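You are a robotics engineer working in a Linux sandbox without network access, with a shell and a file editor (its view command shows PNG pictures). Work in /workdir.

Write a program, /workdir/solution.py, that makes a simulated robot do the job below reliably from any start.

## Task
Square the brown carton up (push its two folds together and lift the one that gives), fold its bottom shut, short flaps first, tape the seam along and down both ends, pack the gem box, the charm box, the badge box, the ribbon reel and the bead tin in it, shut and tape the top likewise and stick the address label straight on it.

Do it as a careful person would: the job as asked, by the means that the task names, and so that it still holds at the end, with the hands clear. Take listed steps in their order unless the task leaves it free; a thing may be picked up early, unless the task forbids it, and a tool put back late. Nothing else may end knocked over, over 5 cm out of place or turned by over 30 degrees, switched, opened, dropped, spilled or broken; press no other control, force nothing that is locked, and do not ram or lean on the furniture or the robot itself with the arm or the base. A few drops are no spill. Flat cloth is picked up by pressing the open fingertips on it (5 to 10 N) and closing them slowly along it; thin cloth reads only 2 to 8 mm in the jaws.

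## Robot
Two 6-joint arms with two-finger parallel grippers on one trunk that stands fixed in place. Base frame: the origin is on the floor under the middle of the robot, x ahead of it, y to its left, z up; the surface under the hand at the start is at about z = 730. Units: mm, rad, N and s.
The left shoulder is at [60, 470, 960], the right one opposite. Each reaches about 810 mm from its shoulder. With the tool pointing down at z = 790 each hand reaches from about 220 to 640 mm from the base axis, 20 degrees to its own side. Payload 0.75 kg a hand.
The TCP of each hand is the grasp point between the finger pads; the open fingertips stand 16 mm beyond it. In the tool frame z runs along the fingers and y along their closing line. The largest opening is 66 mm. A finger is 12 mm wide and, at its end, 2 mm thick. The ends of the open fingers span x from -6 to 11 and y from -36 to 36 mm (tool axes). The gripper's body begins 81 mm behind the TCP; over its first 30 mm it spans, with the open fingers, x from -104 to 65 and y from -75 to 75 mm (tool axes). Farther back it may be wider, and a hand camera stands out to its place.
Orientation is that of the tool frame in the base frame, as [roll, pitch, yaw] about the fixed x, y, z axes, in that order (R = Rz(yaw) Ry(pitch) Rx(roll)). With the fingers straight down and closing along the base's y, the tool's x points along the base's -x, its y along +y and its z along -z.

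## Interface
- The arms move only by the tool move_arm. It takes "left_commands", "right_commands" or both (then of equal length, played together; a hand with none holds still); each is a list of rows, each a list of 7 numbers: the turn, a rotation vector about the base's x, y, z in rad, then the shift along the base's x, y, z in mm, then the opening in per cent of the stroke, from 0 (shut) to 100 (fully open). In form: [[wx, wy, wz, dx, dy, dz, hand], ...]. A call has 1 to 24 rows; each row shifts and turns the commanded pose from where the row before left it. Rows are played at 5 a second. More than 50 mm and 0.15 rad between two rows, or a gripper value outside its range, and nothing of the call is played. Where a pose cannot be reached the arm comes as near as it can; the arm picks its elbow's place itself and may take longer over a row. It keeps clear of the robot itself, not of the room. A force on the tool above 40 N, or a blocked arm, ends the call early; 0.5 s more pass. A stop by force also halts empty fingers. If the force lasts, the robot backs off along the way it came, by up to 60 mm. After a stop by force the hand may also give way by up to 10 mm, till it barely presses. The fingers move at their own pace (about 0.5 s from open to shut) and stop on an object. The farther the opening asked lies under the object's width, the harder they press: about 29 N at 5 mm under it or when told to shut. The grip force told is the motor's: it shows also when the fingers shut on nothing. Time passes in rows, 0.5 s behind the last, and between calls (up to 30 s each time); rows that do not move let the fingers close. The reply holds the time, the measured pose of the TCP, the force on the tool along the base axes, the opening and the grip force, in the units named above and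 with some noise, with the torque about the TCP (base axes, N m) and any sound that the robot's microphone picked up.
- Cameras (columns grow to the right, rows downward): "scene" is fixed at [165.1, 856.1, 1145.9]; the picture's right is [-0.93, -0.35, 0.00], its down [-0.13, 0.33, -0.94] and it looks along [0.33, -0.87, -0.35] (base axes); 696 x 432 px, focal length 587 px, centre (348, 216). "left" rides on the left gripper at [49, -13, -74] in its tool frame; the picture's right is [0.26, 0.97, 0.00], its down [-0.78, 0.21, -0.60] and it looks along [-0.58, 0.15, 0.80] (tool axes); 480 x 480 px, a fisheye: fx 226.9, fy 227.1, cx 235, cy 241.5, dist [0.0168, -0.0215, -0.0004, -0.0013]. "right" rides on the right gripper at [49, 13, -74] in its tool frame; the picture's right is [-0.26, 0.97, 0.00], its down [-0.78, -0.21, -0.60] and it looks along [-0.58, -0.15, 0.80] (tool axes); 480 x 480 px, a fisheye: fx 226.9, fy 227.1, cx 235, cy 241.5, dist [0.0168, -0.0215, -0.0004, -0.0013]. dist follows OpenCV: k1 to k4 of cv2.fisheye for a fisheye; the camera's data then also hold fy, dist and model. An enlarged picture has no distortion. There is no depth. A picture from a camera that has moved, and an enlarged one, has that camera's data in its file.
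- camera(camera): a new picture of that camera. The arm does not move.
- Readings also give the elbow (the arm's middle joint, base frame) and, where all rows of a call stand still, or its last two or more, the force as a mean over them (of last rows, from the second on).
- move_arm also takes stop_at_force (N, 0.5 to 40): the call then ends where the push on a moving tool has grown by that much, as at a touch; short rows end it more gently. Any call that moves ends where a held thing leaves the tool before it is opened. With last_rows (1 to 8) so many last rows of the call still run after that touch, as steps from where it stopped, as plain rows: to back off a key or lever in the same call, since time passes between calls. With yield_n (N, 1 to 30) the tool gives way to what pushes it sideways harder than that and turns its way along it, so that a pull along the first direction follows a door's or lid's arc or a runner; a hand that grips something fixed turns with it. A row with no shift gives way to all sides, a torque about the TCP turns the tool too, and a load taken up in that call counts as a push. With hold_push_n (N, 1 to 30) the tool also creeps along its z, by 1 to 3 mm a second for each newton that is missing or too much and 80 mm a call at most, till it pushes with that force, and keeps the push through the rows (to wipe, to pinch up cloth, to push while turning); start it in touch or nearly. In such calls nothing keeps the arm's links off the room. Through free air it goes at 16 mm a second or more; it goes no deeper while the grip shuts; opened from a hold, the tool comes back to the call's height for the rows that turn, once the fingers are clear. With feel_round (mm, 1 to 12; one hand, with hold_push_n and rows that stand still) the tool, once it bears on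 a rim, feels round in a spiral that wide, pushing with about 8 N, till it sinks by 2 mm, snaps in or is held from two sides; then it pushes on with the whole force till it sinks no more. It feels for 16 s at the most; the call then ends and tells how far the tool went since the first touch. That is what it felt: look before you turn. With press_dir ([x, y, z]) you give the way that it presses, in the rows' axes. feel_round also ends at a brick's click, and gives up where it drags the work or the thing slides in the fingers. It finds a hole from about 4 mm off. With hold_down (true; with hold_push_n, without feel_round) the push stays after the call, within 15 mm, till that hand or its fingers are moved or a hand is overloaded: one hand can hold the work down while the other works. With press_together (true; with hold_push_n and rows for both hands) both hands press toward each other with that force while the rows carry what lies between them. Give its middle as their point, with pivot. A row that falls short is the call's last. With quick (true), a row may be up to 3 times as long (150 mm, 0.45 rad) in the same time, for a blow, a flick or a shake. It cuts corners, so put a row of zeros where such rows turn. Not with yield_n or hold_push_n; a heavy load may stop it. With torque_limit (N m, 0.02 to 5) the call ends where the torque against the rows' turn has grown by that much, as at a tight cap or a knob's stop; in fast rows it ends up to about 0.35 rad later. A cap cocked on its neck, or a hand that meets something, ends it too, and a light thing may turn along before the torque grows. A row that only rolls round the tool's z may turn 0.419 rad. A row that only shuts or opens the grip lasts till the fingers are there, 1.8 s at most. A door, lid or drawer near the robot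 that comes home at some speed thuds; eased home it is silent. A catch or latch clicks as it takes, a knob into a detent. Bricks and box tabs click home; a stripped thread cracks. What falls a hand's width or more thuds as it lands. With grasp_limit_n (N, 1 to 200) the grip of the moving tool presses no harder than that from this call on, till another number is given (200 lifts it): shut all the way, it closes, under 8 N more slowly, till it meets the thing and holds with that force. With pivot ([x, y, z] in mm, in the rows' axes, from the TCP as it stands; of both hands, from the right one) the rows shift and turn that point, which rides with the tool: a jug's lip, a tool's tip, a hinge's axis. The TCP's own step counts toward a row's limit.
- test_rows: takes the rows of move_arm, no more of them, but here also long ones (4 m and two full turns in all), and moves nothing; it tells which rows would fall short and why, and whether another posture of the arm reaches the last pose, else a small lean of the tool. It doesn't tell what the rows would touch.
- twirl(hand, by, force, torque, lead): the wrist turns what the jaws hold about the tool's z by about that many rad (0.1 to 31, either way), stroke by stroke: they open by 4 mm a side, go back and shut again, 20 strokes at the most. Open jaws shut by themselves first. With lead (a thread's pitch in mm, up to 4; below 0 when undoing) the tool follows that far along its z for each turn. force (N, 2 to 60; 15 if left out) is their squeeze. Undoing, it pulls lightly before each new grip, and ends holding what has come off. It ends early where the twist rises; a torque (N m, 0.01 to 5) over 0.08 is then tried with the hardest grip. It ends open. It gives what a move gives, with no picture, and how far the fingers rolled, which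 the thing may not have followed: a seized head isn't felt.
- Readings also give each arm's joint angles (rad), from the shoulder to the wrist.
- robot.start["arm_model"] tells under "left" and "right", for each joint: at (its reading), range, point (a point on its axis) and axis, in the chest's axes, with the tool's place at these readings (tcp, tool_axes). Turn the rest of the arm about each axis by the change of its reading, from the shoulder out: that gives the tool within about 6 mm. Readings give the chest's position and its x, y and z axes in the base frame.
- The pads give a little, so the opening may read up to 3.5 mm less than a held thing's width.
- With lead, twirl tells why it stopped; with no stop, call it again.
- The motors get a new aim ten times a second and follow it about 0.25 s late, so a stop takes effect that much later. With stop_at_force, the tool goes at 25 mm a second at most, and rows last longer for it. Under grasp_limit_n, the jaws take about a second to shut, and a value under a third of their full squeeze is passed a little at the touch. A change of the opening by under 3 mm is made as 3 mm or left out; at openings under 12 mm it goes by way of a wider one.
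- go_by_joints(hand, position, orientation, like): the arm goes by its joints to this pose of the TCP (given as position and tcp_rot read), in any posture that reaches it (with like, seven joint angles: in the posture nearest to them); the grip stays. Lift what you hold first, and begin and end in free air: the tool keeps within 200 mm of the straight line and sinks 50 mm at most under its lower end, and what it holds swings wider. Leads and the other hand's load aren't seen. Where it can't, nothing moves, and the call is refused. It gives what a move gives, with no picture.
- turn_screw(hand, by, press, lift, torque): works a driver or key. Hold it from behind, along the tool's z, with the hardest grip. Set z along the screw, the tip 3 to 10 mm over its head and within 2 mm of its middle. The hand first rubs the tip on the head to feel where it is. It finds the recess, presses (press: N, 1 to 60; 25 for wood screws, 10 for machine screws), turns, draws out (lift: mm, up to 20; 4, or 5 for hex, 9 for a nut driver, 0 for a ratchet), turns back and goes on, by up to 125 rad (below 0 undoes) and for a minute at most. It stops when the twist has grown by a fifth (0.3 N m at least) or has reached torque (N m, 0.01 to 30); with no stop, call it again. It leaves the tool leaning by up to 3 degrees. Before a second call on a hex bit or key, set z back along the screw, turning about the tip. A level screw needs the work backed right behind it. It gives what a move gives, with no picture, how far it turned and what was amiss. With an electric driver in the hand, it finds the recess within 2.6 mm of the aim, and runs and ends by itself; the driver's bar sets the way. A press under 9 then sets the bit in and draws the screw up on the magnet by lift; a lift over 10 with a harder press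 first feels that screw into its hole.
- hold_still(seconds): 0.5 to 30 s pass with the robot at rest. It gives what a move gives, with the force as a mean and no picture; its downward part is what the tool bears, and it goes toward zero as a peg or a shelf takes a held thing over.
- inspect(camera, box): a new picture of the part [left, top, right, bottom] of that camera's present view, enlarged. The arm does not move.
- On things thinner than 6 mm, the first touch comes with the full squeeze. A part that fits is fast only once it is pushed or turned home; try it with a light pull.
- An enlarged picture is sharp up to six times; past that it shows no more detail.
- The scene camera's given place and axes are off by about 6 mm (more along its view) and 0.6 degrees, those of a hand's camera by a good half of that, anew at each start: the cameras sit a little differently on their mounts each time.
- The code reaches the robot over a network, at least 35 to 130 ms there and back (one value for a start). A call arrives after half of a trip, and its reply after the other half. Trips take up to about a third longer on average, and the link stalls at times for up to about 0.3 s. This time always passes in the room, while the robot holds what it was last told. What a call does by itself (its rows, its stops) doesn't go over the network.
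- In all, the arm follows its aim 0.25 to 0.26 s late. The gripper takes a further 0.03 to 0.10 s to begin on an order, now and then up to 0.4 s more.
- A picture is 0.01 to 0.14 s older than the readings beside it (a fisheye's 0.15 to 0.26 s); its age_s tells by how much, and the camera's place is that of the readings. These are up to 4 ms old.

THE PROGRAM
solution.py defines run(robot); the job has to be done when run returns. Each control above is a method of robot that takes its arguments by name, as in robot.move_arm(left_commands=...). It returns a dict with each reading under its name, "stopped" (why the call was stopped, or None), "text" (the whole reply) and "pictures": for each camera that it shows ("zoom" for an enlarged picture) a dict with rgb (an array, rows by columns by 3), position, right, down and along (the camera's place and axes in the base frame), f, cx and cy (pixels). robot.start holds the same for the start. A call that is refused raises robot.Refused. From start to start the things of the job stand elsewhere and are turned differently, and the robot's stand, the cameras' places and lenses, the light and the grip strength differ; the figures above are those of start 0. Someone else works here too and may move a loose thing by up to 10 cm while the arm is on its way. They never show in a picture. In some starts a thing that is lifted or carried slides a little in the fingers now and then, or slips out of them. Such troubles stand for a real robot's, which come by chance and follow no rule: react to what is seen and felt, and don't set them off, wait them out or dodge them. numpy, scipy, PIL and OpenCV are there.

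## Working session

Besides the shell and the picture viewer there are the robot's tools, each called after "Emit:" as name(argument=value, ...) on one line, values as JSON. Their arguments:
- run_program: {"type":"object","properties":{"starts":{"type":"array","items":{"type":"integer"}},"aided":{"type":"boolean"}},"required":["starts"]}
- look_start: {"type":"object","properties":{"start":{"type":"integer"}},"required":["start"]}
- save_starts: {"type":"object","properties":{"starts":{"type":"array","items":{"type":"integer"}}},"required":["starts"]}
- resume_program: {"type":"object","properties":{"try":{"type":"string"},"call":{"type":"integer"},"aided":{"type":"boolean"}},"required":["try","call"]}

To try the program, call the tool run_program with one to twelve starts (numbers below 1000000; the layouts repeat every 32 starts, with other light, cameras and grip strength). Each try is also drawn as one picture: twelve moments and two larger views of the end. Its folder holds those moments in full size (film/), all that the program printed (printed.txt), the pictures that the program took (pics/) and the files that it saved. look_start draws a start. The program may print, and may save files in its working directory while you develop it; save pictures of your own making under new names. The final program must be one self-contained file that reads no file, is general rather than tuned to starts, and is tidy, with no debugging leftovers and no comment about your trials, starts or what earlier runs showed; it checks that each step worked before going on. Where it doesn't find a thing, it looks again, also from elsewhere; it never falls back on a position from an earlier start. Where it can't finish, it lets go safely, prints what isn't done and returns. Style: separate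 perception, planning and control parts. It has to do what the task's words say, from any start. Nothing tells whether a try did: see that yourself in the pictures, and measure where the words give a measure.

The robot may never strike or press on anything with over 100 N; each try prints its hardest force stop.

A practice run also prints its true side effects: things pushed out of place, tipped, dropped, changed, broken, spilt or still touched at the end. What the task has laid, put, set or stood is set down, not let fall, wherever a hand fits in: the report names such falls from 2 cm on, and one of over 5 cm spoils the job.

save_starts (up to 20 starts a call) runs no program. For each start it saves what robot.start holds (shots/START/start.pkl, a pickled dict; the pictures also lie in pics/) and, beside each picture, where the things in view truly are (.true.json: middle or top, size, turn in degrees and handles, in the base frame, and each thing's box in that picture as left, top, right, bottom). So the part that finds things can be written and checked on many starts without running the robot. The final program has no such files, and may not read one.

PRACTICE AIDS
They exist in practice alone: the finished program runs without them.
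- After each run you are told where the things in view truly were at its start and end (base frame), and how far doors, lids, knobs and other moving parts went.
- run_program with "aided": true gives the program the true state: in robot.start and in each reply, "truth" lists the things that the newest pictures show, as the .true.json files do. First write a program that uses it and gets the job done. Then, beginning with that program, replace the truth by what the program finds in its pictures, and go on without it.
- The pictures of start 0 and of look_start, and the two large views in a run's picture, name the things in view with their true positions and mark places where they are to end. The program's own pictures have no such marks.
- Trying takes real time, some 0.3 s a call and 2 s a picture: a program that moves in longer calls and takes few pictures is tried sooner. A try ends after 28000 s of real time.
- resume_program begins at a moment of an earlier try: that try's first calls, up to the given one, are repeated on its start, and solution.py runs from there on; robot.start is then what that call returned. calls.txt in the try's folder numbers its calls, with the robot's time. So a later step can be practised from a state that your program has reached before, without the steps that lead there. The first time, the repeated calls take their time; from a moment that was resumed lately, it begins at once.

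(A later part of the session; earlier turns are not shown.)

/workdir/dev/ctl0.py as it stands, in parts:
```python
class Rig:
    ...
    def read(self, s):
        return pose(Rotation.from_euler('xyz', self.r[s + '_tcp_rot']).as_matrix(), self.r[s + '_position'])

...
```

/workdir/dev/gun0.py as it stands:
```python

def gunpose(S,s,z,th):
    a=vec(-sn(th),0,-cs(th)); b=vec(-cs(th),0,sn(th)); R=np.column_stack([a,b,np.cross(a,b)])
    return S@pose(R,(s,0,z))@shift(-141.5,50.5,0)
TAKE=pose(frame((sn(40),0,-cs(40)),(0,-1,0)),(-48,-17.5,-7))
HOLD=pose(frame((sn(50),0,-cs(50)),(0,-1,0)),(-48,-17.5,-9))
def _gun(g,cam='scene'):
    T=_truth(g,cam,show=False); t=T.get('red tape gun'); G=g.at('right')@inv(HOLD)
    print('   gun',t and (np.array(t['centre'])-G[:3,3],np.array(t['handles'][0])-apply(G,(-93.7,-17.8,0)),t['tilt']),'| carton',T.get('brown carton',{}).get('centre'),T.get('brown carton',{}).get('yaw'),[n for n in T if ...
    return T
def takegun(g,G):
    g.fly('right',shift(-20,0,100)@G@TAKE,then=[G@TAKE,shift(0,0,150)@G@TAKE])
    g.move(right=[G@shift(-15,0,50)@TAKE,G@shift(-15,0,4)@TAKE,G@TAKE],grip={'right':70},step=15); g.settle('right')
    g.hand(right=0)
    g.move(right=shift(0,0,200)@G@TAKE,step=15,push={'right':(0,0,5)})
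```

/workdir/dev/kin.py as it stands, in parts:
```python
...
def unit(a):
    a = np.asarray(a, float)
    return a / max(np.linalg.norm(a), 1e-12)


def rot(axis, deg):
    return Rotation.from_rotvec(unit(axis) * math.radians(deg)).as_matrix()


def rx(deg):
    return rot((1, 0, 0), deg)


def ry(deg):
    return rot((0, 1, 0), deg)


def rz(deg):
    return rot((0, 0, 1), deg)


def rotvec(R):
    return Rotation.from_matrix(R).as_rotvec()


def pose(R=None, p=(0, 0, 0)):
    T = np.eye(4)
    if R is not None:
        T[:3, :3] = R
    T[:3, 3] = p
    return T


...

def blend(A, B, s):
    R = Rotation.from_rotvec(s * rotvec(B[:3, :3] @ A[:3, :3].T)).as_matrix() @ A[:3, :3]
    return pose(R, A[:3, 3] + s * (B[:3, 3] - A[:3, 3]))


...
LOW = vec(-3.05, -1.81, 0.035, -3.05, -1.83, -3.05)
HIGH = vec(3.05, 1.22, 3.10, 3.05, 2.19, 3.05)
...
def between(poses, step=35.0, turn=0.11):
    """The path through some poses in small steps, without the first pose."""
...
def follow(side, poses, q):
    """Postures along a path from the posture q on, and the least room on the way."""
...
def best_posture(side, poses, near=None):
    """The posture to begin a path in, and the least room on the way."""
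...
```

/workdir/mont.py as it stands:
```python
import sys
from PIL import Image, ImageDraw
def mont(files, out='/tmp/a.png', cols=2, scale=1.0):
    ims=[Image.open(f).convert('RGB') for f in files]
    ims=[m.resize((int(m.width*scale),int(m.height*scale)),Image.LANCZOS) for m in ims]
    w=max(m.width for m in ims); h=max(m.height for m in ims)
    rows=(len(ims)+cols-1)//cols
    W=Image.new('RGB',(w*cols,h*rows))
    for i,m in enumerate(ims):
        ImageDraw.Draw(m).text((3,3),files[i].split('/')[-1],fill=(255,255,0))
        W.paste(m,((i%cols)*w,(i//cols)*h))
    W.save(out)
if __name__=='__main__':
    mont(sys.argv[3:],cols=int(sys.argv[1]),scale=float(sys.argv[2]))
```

View /tmp/a.png

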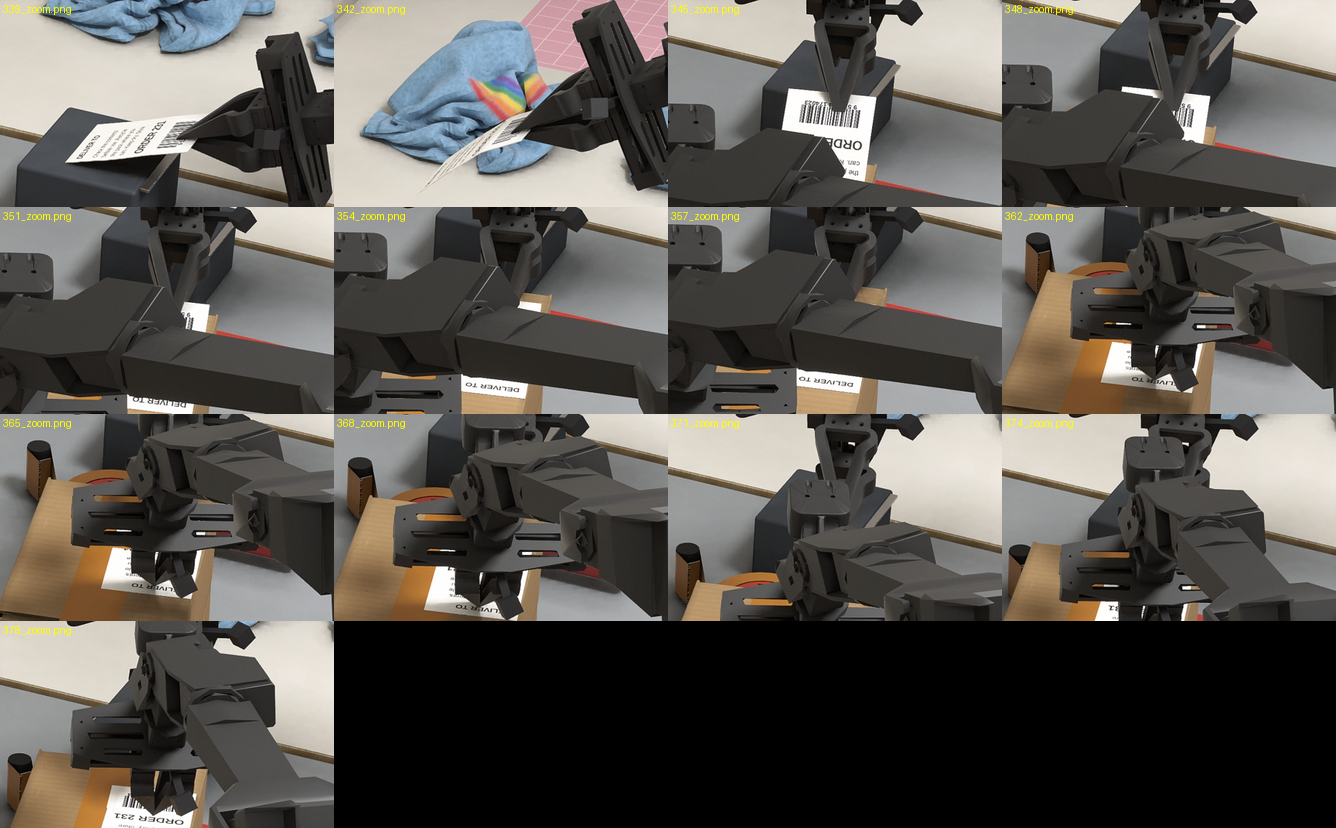

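```bash
cd /workdir
cat dev/sfm.py dev/t4.py dev/e_cal.py dev/util.py; ls -d runs/* | head -12; python3 -c "import cv2; print(cv2.__version__, hasattr(cv2,'SIFT_create'))"
```

```text
from util import *
from scipy.sparse import lil_matrix
import scipy.sparse as sp, scipy.sparse.linalg as spl
def ortho(v,z,x0=150,x1=900,y0=-750,y1=750,res=1.0):
    X,Y=np.meshgrid(np.arange(x0,x1,res),np.arange(y0,y1,res),indexing='ij')
    px=v.project(np.dstack([X,Y,np.full_like(X,z)])).astype(np.float32)
    im=cv2.remap(v.rgb,px[...,0],px[...,1],cv2.INTER_CUBIC)
    return im,px
def feats(v):
    im,px=ortho(v,750,res=1.25)
    g=cv2.cvtColor(im,cv2.COLOR_RGB2GRAY)
    ok=(np.hypot(px[...,0]-235,px[...,1]-241)<225)
    dark=cv2.morphologyEx((cv2.GaussianBlur(im.max(2),(0,0),1)<62).astype(np.uint8),cv2.MORPH_OPEN,np.ones((7,7)))
    ok&=~(cv2.dilate(dark,np.ones((15,15)))>0)
    sift=cv2.SIFT_create(1500,contrastThreshold=0.015)
    kp=sift.detect(g,ok.astype(np.uint8))
    seen=set();k2=[]
    for k in kp:
        key=(round(k.pt[0]),round(k.pt[1]))
        if key in seen or k.size>25: continue
        seen.add(key);k.angle=0;k2.append(k)
    kp,de=sift.compute(g,k2)
    p=np.array([k.pt for k in kp],np.float32)-0.25
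    uv=cv2.remap(px,p[None,:,0],p[None,:,1],cv2.INTER_LINEAR)[0]
    return p*1.25,uv,de
def tracks(views):
    F=[feats(v) for v in views]; par={}
    def find(a):
        while par.setdefault(a,a)!=a: a=par[a]
        return a
    for i in range(len(F)):
        for j in range(i):
            a,b=F[i],F[j]
            D=np.sqrt(np.maximum((a[2]**2).sum(1)[:,None]+(b[2]**2).sum(1)[None]-2*a[2]@b[2].T,0))
            D[np.linalg.norm(a[0][:,None]-b[0][None],axis=2)>90]=1e3
            o=np.argsort(D,1)[:,:2]; r=np.arange(len(D))
            m=(D[r,o[:,0]]<0.7*D[r,o[:,1]])&(D[r,o[:,0]]<220)&(D.argmin(0)[o[:,0]]==r)
            ia,ib=r[m],o[m,0]
            if len(ia)<10: continue
            H,inl=cv2.findHomography(a[0][ia],b[0][ib],cv2.RANSAC,8.0)
            if H is None or inl.sum()<8: continue
            for x,y in zip(ia[inl[:,0]>0],ib[inl[:,0]>0]): par[find((i,x))]=find((j,y))
    G={}
    for a in list(par): G.setdefault(find(a),[]).append(a)
    obs=[]
    k=0
    for t in G.values():
        if len(t)<3 or len(set(i for i,_ in t))<len(t): continue
        for i,x in t: obs.append((i,k,*F[i][1][x]))
        k+=1
    return np.array(obs)
def ba(views,obs,iters=30):
    ci=obs[:,0].astype(int);pi=obs[:,1].astype(int);uv=obs[:,2:]
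    nc=len(views);npnt=pi.max()+1
    X=np.zeros((npnt,3));
    for c,p,u in zip(ci,pi,uv): X[p]+=views[c].on_plane(u,750.)
    X/=np.bincount(pi)[:,None]
    R0=np.array([v.T[:3,:3] for v in views]);P0=np.array([v.eye for v in views])
    C=np.zeros((nc,6));v0=views[0]
    rays=np.array([views[c].own_rays(u) for c,u in zip(ci,uv)])
    def res(C,X):
        R=Rotation.from_rotvec(C[:,:3]).as_matrix()@R0
        d=np.einsum('ni,nij->nj',X[pi]-(P0+C[:,3:])[ci],R[ci]); d/=np.linalg.norm(d,axis=1,keepdims=True)
        return (d-rays)*227
    for it in range(iters):
        r=res(C,X); e=np.linalg.norm(r,axis=1); sc=max(0.5,12*0.7**it); w=1/np.sqrt(1+(e/sc)**2)/0.3
        rows=[];cols=[];vals=[];n=len(r)
        for k in range(9):
            C2=C.copy();X2=X.copy();h=1e-5 if k<3 else 1e-3
            if k<6:C2[:,k]+=h
            else:X2[:,k-6]+=h
            J=(res(C2,X2)-r)/h*w[:,None]
            rows.append(np.arange(3*n));cols.append(np.repeat(ci*6+k if k<6 else nc*6+pi*3+k-6,3));vals.append(J.ravel())
        J=sp.csr_matrix((np.concatenate(vals),(np.concatenate(rows),np.concatenate(cols))))
        pw=np.r_[np.tile([1/0.1]*3+[1/15]*3,nc),np.tile([0,0,1/100],npnt)]**2
        x=np.r_[C.ravel(),(X-[0,0,750]).ravel()]
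        H=(J.T@J+sp.diags(pw+1e-6)).tocsc(); g=J.T@(r*w[:,None]).ravel()+pw*x
        dx=-spl.spsolve(H,g); C+=dx[:nc*6].reshape(-1,6); X+=dx[nc*6:].reshape(-1,3)
    e=np.linalg.norm(res(C,X),axis=1)
    R=Rotation.from_rotvec(C[:,:3]).as_matrix()@R0
    return [pose(a,b) for a,b in zip(R,P0+C[:,3:])],X,e
if __name__=='__main__':
  for d in sys.argv[1:]:
    PF=picfiles(d); L=readlog(d); views=[];meta=[]
    for n,name,kw,r in L:
        if name=='hold_still': st=r
        if name=='camera':
            s=kw['camera']; views.append(View(loadpic(PF[n]))); meta.append((s,st))
    t=time.time();obs=tracks(views); print(len(obs),obs[:,1].max(),np.bincount(obs[:,0].astype(int)),time.time()-t)
    Ts,X,e=ba(views,obs); print('median',np.median(e),(e<1).mean(),time.time()-t)
    pickle.dump((meta,[v.T for v in views],Ts,X,obs,e),open(f'/tmp/sfm_{d}.pkl','wb'))
from util import *
def gtorque(s,q):
    T,pts,ax=chain(s,q)
    masses=[(0.8,(pts[1]+pts[2])/2+0.25*(pts[2]-pts[1]),2),(0.75,pts[2]+0.55*(pts[3]-pts[2]),3),(0.9,apply(T,(0,0,-130)),6)]
    tau=np.zeros(6)
    for m,c,n in masses:
        for j in range(n): tau[j]+=ax[j]@np.cross((c-pts[j])/1000,vec(0,0,-9.81*m))
    return tau
for d in sys.argv[1:]:
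    meta,T0,Ts,X,obs,e=pickle.load(open(f'/tmp/sfm_{d}.pkl','rb'))
    good=np.bincount(obs[e<1,0].astype(int),minlength=len(Ts))
    D=[]
    for (s,r),A,B,n in zip(meta,T0,Ts,good):
        if n<22: continue
        H=rpose(r,s); q=joints_for(s,H,rq(r,s)); D.append((s,q,inv(H)@A,B,gtorque(s,q),n,torques(s,r)))
    for mode in (0,1,2):
        def res(x,full=False):
            G=pose(Rotation.from_rotvec(x[:3]).as_matrix(),x[3:6]); out=[]
            for s,q,M,B,tg,n,tq in D:
                k=7+(12 if s=='right' else 0)
                qq=q+x[k:k+6]
                if mode>=1: qq=qq+x[31:37]*tg
                if mode>=2: qq=qq+x[37:43]*np.tanh(tg/0.1)
                C=chain(s,qq)[0]@M@pose(Rotation.from_rotvec(x[k+6:k+9]).as_matrix(),x[k+9:k+12])
                B2=B.copy(); B2[:3,3]=(B[:3,3]-[400,0,750])*(1+x[6])
                B2=G@B2; B2[:3,3]+=[400,0,750]
                # error as seen 300 mm below the camera
                dr=rotvec(B2[:3,:3]@C[:3,:3].T)
                out.append(np.r_[np.degrees(dr)/0.3,(B2[:3,3]-C[:3,3]+np.cross(dr,vec(450,C[1,3],750)-C[:3,3]))/1.0])
            out=np.array(out)
            if full: return out*[.3,.3,.3,1,1,1]
            pri=np.r_[x[7:13]/0.05,x[19:25]/0.05,x[13:16]/0.006,x[25:28]/0.006,x[16:19]/3,x[28:31]/3,x[31:]/0.03]
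            return np.r_[out.ravel(),pri]
        o=least_squares(res,np.zeros(43),loss='soft_l1',x_scale=np.r_[[.01]*3,[1]*3,.01,([.01]*9+[1]*3)*2,[.01]*12]); x=o.x
        print(d,mode,'cost %.0f'%o.cost,'rms',res(x,True).std(0).round(2),'scale %.3f'%x[6])
        print('   L',np.degrees(x[7:16]).round(1),x[16:19].round(1),' R',np.degrees(x[19:28]).round(1),x[28:31].round(1))
        if mode: print('   c',np.degrees(x[31:37]).round(2),'b',np.degrees(x[37:43]).round(2))

def run(robot):
    robot=_Log(robot); g=Rig(robot); rng=np.random.default_rng(1)
    for k in range(26):
        P={}
        for s in SIDE:
            while True:
                p=vec(rng.uniform(270,480),SIDE[s]*rng.uniform(150,420),rng.uniform(900,1050))
                if k%3==0 and s=='left': p[1]=rng.uniform(20,150)
                if k%3==1 and s=='right': p[1]=-rng.uniform(20,150)
                R=rot((rng.normal(),rng.normal(),0),rng.uniform(0,40))@rz(rng.uniform(-100,100)-SIDE[s]*20)@DOWN
                T=pose(R,p); q=joints_for(s,T)
                if q is None or q[2]<0.6 or q[4]<0.4 or q[4]>2.0 or abs(q[5])>2.7: continue
                if any(joints_for(s,blend(g.cmd[s],T,a)) is None for a in np.linspace(0,1,9)): continue
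                w=p-R[:,2]*200
                if SIDE[s]*w[1]<(130 if SIDE[s]*p[1]>150 else 60): continue
                P[s]=T;break
        if abs(P['left'][1,3]-P['right'][1,3])<300: continue
        g.play(P,grip={'left':100,'right':100})
        robot.hold_still(seconds=0.5)
        robot.camera(camera='left'); robot.camera(camera='right')
import json,glob,pickle,os,sys
exec(open('/workdir/dev/kin.py').read()); exec(open('/workdir/dev/cam.py').read())
from PIL import Image
def loadpic(f):
    f=f[:-4] if f.endswith('.png') else f
    d=json.load(open(f+'.json')); d['rgb']=np.array(Image.open(f+'.png').convert('RGB')); return d
def truth(i):
    T={}
    for c in ('scene','left','right'):
        for t in json.load(open(f'/workdir/shots/{i}/pics/000_{c}.true.json'))['things']: T[t['name']]=t
    return T
def save(im,f='/tmp/a.png'): Image.fromarray(im).save(f)
def grid(ims,cols):
    h=max(m.shape[0] for m in ims); w=max(m.shape[1] for m in ims)
    W=np.zeros((h*((len(ims)+cols-1)//cols),w*cols,3),np.uint8)
    for i,m in enumerate(ims):
        if m.ndim==2: m=np.dstack([m]*3)
        W[(i//cols)*h:(i//cols)*h+m.shape[0],(i%cols)*w:(i%cols)*w+m.shape[1]]=m
    return W
def poly(im,v,pts,col=(0,255,0),closed=True,s=1):
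    pts=np.asarray(pts,float)
    if closed: pts=np.vstack([pts,pts[:1]])
    q=np.vstack([np.linspace(a,b,12) for a,b in zip(pts[:-1],pts[1:])])
    px=(v.project(q)+0.5)*s-0.5
    cv2.polylines(im,[np.round(px*16).astype(np.int32)],False,col,1,cv2.LINE_AA,4)
def readlog(d):
    L=[]
    with open(f'/workdir/runs/{d}/log.pkl','rb') as f:
        while True:
            try: L.append(pickle.load(f))
            except EOFError: break
    return L
def rpose(r,s): return pose(Rotation.from_euler('xyz',r[s+'_tcp_rot']).as_matrix(),r[s+'_position'])
def rq(r,s): return np.delete(r[s+'_joint angles'],2)
def torques(s,r):
    T,pts,ax=chain(s,rq(r,s)); F=np.array(r[s+'_force']); M=np.array(r[s+'_torque'])
    return np.array([a@(np.cross((T[:3,3]-p)/1000,F)+M) for p,a in zip(pts,ax)])
np.set_printoptions(precision=3,suppress=True,linewidth=200)
def picfiles(d):
    """call number -> picture file"""
    fs=sorted(f for f in glob.glob(f'/workdir/runs/{d}/pics/*.png') if not os.path.basename(f).startswith('000_'))
    fs.sort(key=lambda f:int(os.path.basename(f).split('_')[0]))
    ns=[n for n,name,kw,r in readlog(d) if name in('camera','inspect')]
    return dict(zip(ns,fs[-len(ns):] if len(fs)>len(ns) else fs))
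def ortho(v,z,xr,yr,s=2.0,gridstep=20):
    xs=np.arange(xr[1],xr[0],-1/s); ys=np.arange(yr[1],yr[0],-1/s)
    X,Y=np.meshgrid(xs,ys,indexing='ij'); P=np.dstack([X,Y,np.full_like(X,z)])
    px=v.project(P).astype(np.float32); im=cv2.remap(v.rgb,px[...,0],px[...,1],cv2.INTER_CUBIC)
    if gridstep:
        for x in np.arange(math.ceil(xr[0]/gridstep)*gridstep,xr[1],gridstep):
            r=int((xr[1]-x)*s); im[r:r+1,::4]=(0,255,0); cv2.putText(im,str(int(x)),(2,r-2),0,0.35,(255,255,0),1)
        for y in np.arange(math.ceil(yr[0]/gridstep)*gridstep,yr[1],gridstep):
            c=int((yr[1]-y)*s); im[::4,c:c+1]=(0,255,0); cv2.putText(im,str(int(y)),(c+2,10),0,0.35,(255,255,0),1)
    return im
runs/003_start2
runs/004_start0
runs/005_start0
runs/006_start0
runs/006_start1
runs/006_start3
runs/007_start1
runs/008_start1
runs/009_start1
runs/010_start1
runs/011_start1
runs/012_start1
4.12.0 True
```

```bash
cd /workdir; python3 mont.py 4 0.62 shots/{2,5,8,13}/pics/000_left.png shots/{2,5,8,13}/pics/000_right.png shots/{20,21,26,28}/pics/000_left.png; python3 - <<'E'
import pickle,numpy as np
for n in range(0,32,2):
    s=pickle.load(open('/workdir/shots/%d/start.pkl'%n,'rb'))
    print(n,s['left_position'],s['left_tcp_rot'],s['right_position'],s['right_tcp_rot'],s['chest position'],s['pictures']['left']['f'],s['pictures']['left']['rgb'].shape)
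print(s.keys()); print({k:v for k,v in s['pictures']['left'].items() if k!='rgb'})
E
```

```text
0 [428.5, 283.9, 1030.5] [3.133, -0.019, 3.14] [341.9, -85.3, 1005.6] [-3.124, -0.014, -3.135] [0.1, -0.0, 960.1] 226.9 (480, 480, 3)
2 [419.9, 316.3, 975.6] [3.133, -0.017, -3.142] [348.7, -43.0, 989.8] [-3.122, -0.014, -3.133] [-0.1, 0.1, 960.1] 226.9 (480, 480, 3)
4 [374.3, 467.2, 961.7] [3.14, -0.019, -3.139] [286.2, -25.4, 1043.4] [-3.122, -0.014, -3.131] [0.1, -0.1, 960.0] 226.9 (480, 480, 3)
6 [367.1, 324.2, 981.4] [3.133, -0.02, 3.14] [286.4, -6.3, 935.8] [-3.121, -0.009, -3.133] [-0.0, 0.1, 960.1] 226.9 (480, 480, 3)
8 [342.1, 284.6, 1004.7] [3.129, -0.016, 3.14] [282.9, -52.1, 936.9] [-3.122, -0.012, -3.135] [0.1, 0.0, 960.0] 226.9 (480, 480, 3)
10 [327.8, 395.7, 1045.0] [3.137, -0.018, -3.141] [280.8, 56.4, 936.1] [-3.124, -0.007, -3.131] [0.1, -0.0, 959.9] 226.9 (480, 480, 3)
12 [373.1, 381.8, 1018.4] [3.136, -0.019, 3.14] [287.7, -14.0, 1061.6] [-3.122, -0.012, -3.135] [0.0, -0.1, 960.0] 226.9 (480, 480, 3)
14 [400.1, 345.7, 1038.5] [3.135, -0.019, -3.141] [285.7, -29.1, 936.1] [-3.123, -0.009, -3.136] [0.1, -0.0, 960.1] 226.9 (480, 480, 3)
16 [398.9, 431.3, 1008.9] [3.14, -0.018, 3.138] [350.8, 8.4, 974.5] [-3.119, -0.014, -3.133] [-0.0, -0.1, 960.0] 226.9 (480, 480, 3)
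18 [337.5, 350.3, 1027.4] [3.133, -0.017, 3.14] [348.8, -43.6, 1026.1] [-3.122, -0.014, -3.135] [0.1, 0.1, 960.1] 226.9 (480, 480, 3)
20 [379.3, 436.6, 984.8] [3.138, -0.017, -3.141] [286.3, -19.6, 960.8] [-3.122, -0.009, -3.136] [-0.2, 0.2, 960.0] 226.9 (480, 480, 3)
22 [364.6, 459.1, 975.1] [3.14, -0.017, -3.142] [285.4, 18.9, 934.9] [-3.119, -0.012, -3.133] [0.2, 0.0, 960.0] 226.9 (480, 480, 3)
24 [340.3, 467.4, 989.1] [3.14, -0.017, 3.141] [287.1, -0.2, 988.0] [-3.121, -0.01, -3.131] [-0.0, 0.0, 959.8] 226.9 (480, 480, 3)
26 [331.1, 367.1, 1069.5] [3.136, -0.017, 3.142] [282.1, 48.9, 935.0] [-3.121, -0.009, -3.134] [-0.1, 0.0, 960.0] 226.9 (480, 480, 3)
28 [414.2, 332.4, 998.0] [3.135, -0.016, 3.138] [287.3, -7.2, 1055.0] [-3.123, -0.011, -3.133] [-0.2, -0.1, 959.8] 226.9 (480, 480, 3)
30 [422.4, 375.8, 1064.4] [3.137, -0.019, 3.14] [349.9, -34.7, 1028.7] [-3.123, -0.014, -3.134] [-0.1, -0.0, 959.9] 226.9 (480, 480, 3)
dict_keys(['stopped', 'text', 't', 'left_position', 'left_tcp_rot', 'left_force', 'left_torque', 'left_width', 'left_finger_force', 'left_joint angles', 'left_elbow', 'right_position', 'right_tcp_rot', 'right_force', 'right_torque', 'right_width', 'right_finger_force', 'right_joint angles', 'right_elbow', 'chest position', 'chest axes', 'pictures', 'arm_model'])
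{'position': array([ 375.9,  362. , 1139.6]), 'right': array([-0.2529,  0.9674,  0.0121]), 'down': array([0.7876, 0.1986, 0.5833]), 'along': array([ 0.5619,  0.1571, -0.8122]), 'f': 226.9, 'cx': 235.0, 'cy': 241.5, 'fy': 227.1, 'dist': array([ 0.0168, -0.0215, -0.0004, -0.0013]), 'model': 'fisheye', 'age_s': 0.202}
```

View /tmp/a.png

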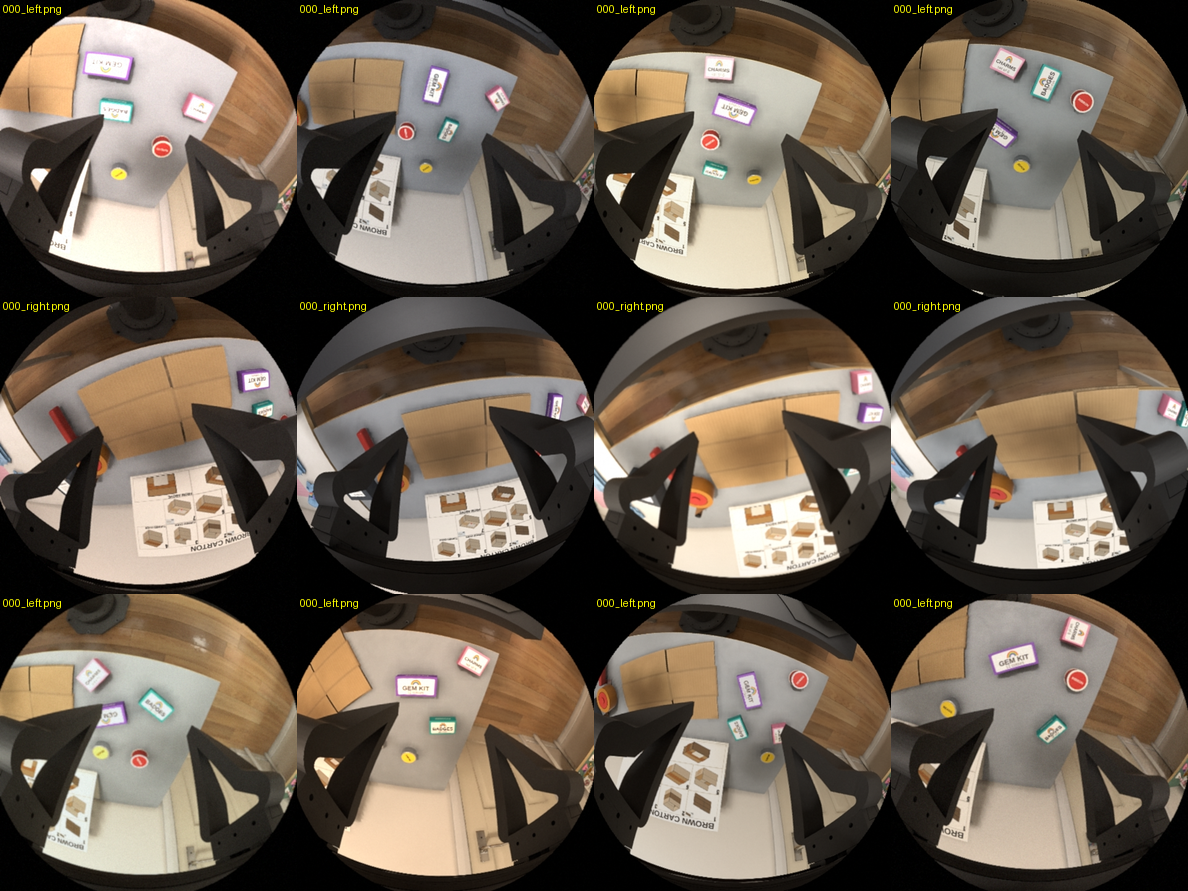

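```bash
cd /workdir/dev; python3 - <<'E'
s=open('kin.py').read()
a=s.index("def rot(axis"); b=s.index("def rotvec(")
s=s[:a]+'''def rot(axis, deg):
    return Rotation.from_rotvec(unit(axis) * math.radians(deg)).as_matrix()


def sn(deg):
    return math.sin(math.radians(deg))


def cs(deg):
    return math.cos(math.radians(deg))


def rx(deg):
    return np.array([[1, 0, 0], [0, cs(deg), -sn(deg)], [0, sn(deg), cs(deg)]])


def ry(deg):
    return np.array([[cs(deg), 0, sn(deg)], [0, 1, 0], [-sn(deg), 0, cs(deg)]])


def rz(deg):
    return np.array([[cs(deg), -sn(deg), 0], [sn(deg), cs(deg), 0], [0, 0, 1]])


'''+s[b:]
s=s.replace('''def blend(A, B, s):''','''def tip_at(R, point, part=(1.5, 0, 16)):
    """The tool pose with the axes R that has a part of the tool at a point."""
    return pose(R, np.asarray(point, float) - R @ np.asarray(part, float))


def blend(A, B, s):''')
open('kin.py','w').write(s)
E
cat > t15.py <<'E'
exec(open('util.py').read())
exec(open('gun0.py').read())
H=HOLD
print('heading   ',*['%-16d'%h for h in (165,150,135,120,105,90,75,60)])
for xc,yc in ((400,-70),(400,0),(400,70),(440,-70),(440,0),(440,70),(480,-70),(480,0),(480,70)):
    for top in (899,825):
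      out=[]
      for h in (165,150,135,120,105,90,75,60):
        S=pose(rz(h),(xc,yc,top))
        P=[gunpose(S,*p)@H for p in ((-150,-50,0),(-126,12,10),(-50,12,15),(100,12,35),(126,12,50),(126,-50,55),(150,70,30))]
        q,l=best_posture('right',P); why=''
        if l>-9:
            Q=np.array(follow('right',between(P),q)[0]); m=np.c_[Q-LOW,HIGH-Q,Q[:,2]-0.35,abs(Q[:,4])-0.1].min(0); why=['lo%d'%i for i in range(6)]+['hi%d'%i for i in range(6)]+['elb','sng']; why=why[m.argmin()]
        out.append('%5.2f %-4s%5s '%(l,why,'' if q is None or l<-8 else '%+.1f'%q[4]))
      print(xc,'%3d'%yc,top,*out)
E
python3 t15.py
```

```text
heading    165              150              135              120              105              90               75               60              
400 -70 899  0.33 elb  +1.3   0.65 hi1  +1.0  -9.00            -9.00            -9.00            -9.00            -9.00            -9.00           
400 -70 825  0.38 sng  +1.1   0.50 sng  +0.8   0.13 hi1  +0.6  -9.00            -9.00            -9.00            -9.00            -9.00           
400   0 899 -9.00            -9.00            -9.00            -9.00            -9.00            -9.00            -9.00            -9.00           
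400   0 825  0.21 elb  +1.2   0.28 hi1  +0.8  -9.00            -9.00            -9.00            -9.00            -9.00            -9.00           
400  70 899 -9.00            -9.00            -9.00            -9.00            -9.00            -9.00            -9.00            -9.00           
400  70 825 -9.00            -9.00            -9.00            -9.00            -9.00            -9.00            -9.00            -9.00           
440 -70 899 -9.00             0.54 elb  +1.1  -9.00            -9.00            -9.00            -9.00            -9.00            -9.00           
440 -70 825  0.17 sng  +1.2   0.51 sng  +0.9   0.13 hi1  +0.6  -9.00            -9.00            -9.00            -9.00            -9.00           
440   0 899 -9.00            -9.00            -9.00            -9.00            -9.00            -9.00            -9.00            -9.00           
440   0 825 -9.00             0.29 hi1  +0.9  -9.00            -9.00            -9.00            -9.00            -9.00            -9.00           
440  70 899 -9.00            -9.00            -9.00            -9.00            -9.00            -9.00            -9.00            -9.00           
440  70 825 -9.00            -9.00            -9.00            -9.00            -9.00            -9.00            -9.00            -9.00           
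480 -70 899 -9.00             0.01 elb  +1.3  -9.00            -9.00            -9.00            -9.00            -9.00            -9.00           
480 -70 825 -9.00             0.41 hi1  +1.0   0.11 hi1  +0.7  -9.00            -9.00            -9.00            -9.00            -9.00           
480   0 899 -9.00            -9.00            -9.00            -9.00            -9.00            -9.00            -9.00            -9.00           
480   0 825 -9.00            -9.00            -9.00            -9.00            -9.00            -9.00            -9.00            -9.00           
480  70 899 -9.00            -9.00            -9.00            -9.00            -9.00            -9.00            -9.00            -9.00           
480  70 825 -9.00            -9.00            -9.00            -9.00            -9.00            -9.00            -9.00            -9.00           
```

```bash
cd /workdir; ls; ls dev
```

```text
__pycache__
dev
last.sh
mont.py
pics
runs
shots
solution.py
start0
tab.py
act0.py
act1.py
act2.py
cam.py
ctl0.py
e1.py
e10.py
e11.py
e12.py
e13.py
e14.py
e15.py
e16.py
e17.py
e18.py
e19.py
e2.py
e20.py
e21.py
e22.py
e23.py
e24.py
e25.py
e26.py
e27.py
e28.py
e29.py
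e3.py
e30.py
e31.py
e32.py
e33.py
e34.py
e35.py
e36.py
e37.py
e38.py
e4.py
e5.py
e6.py
e7.py
e8.py
e9.py
e_cal.py
flip0.py
gun0.py
kin.py
log.py
mk.sh
sfm.py
t1.py
t10.py
t11.py
t12.py
t13.py
t14.py
t15.py
t2.py
t3.py
t4.py
t5.py
t6.py
t7.py
t8.py
t9.py
t_kin.py
util.py
```

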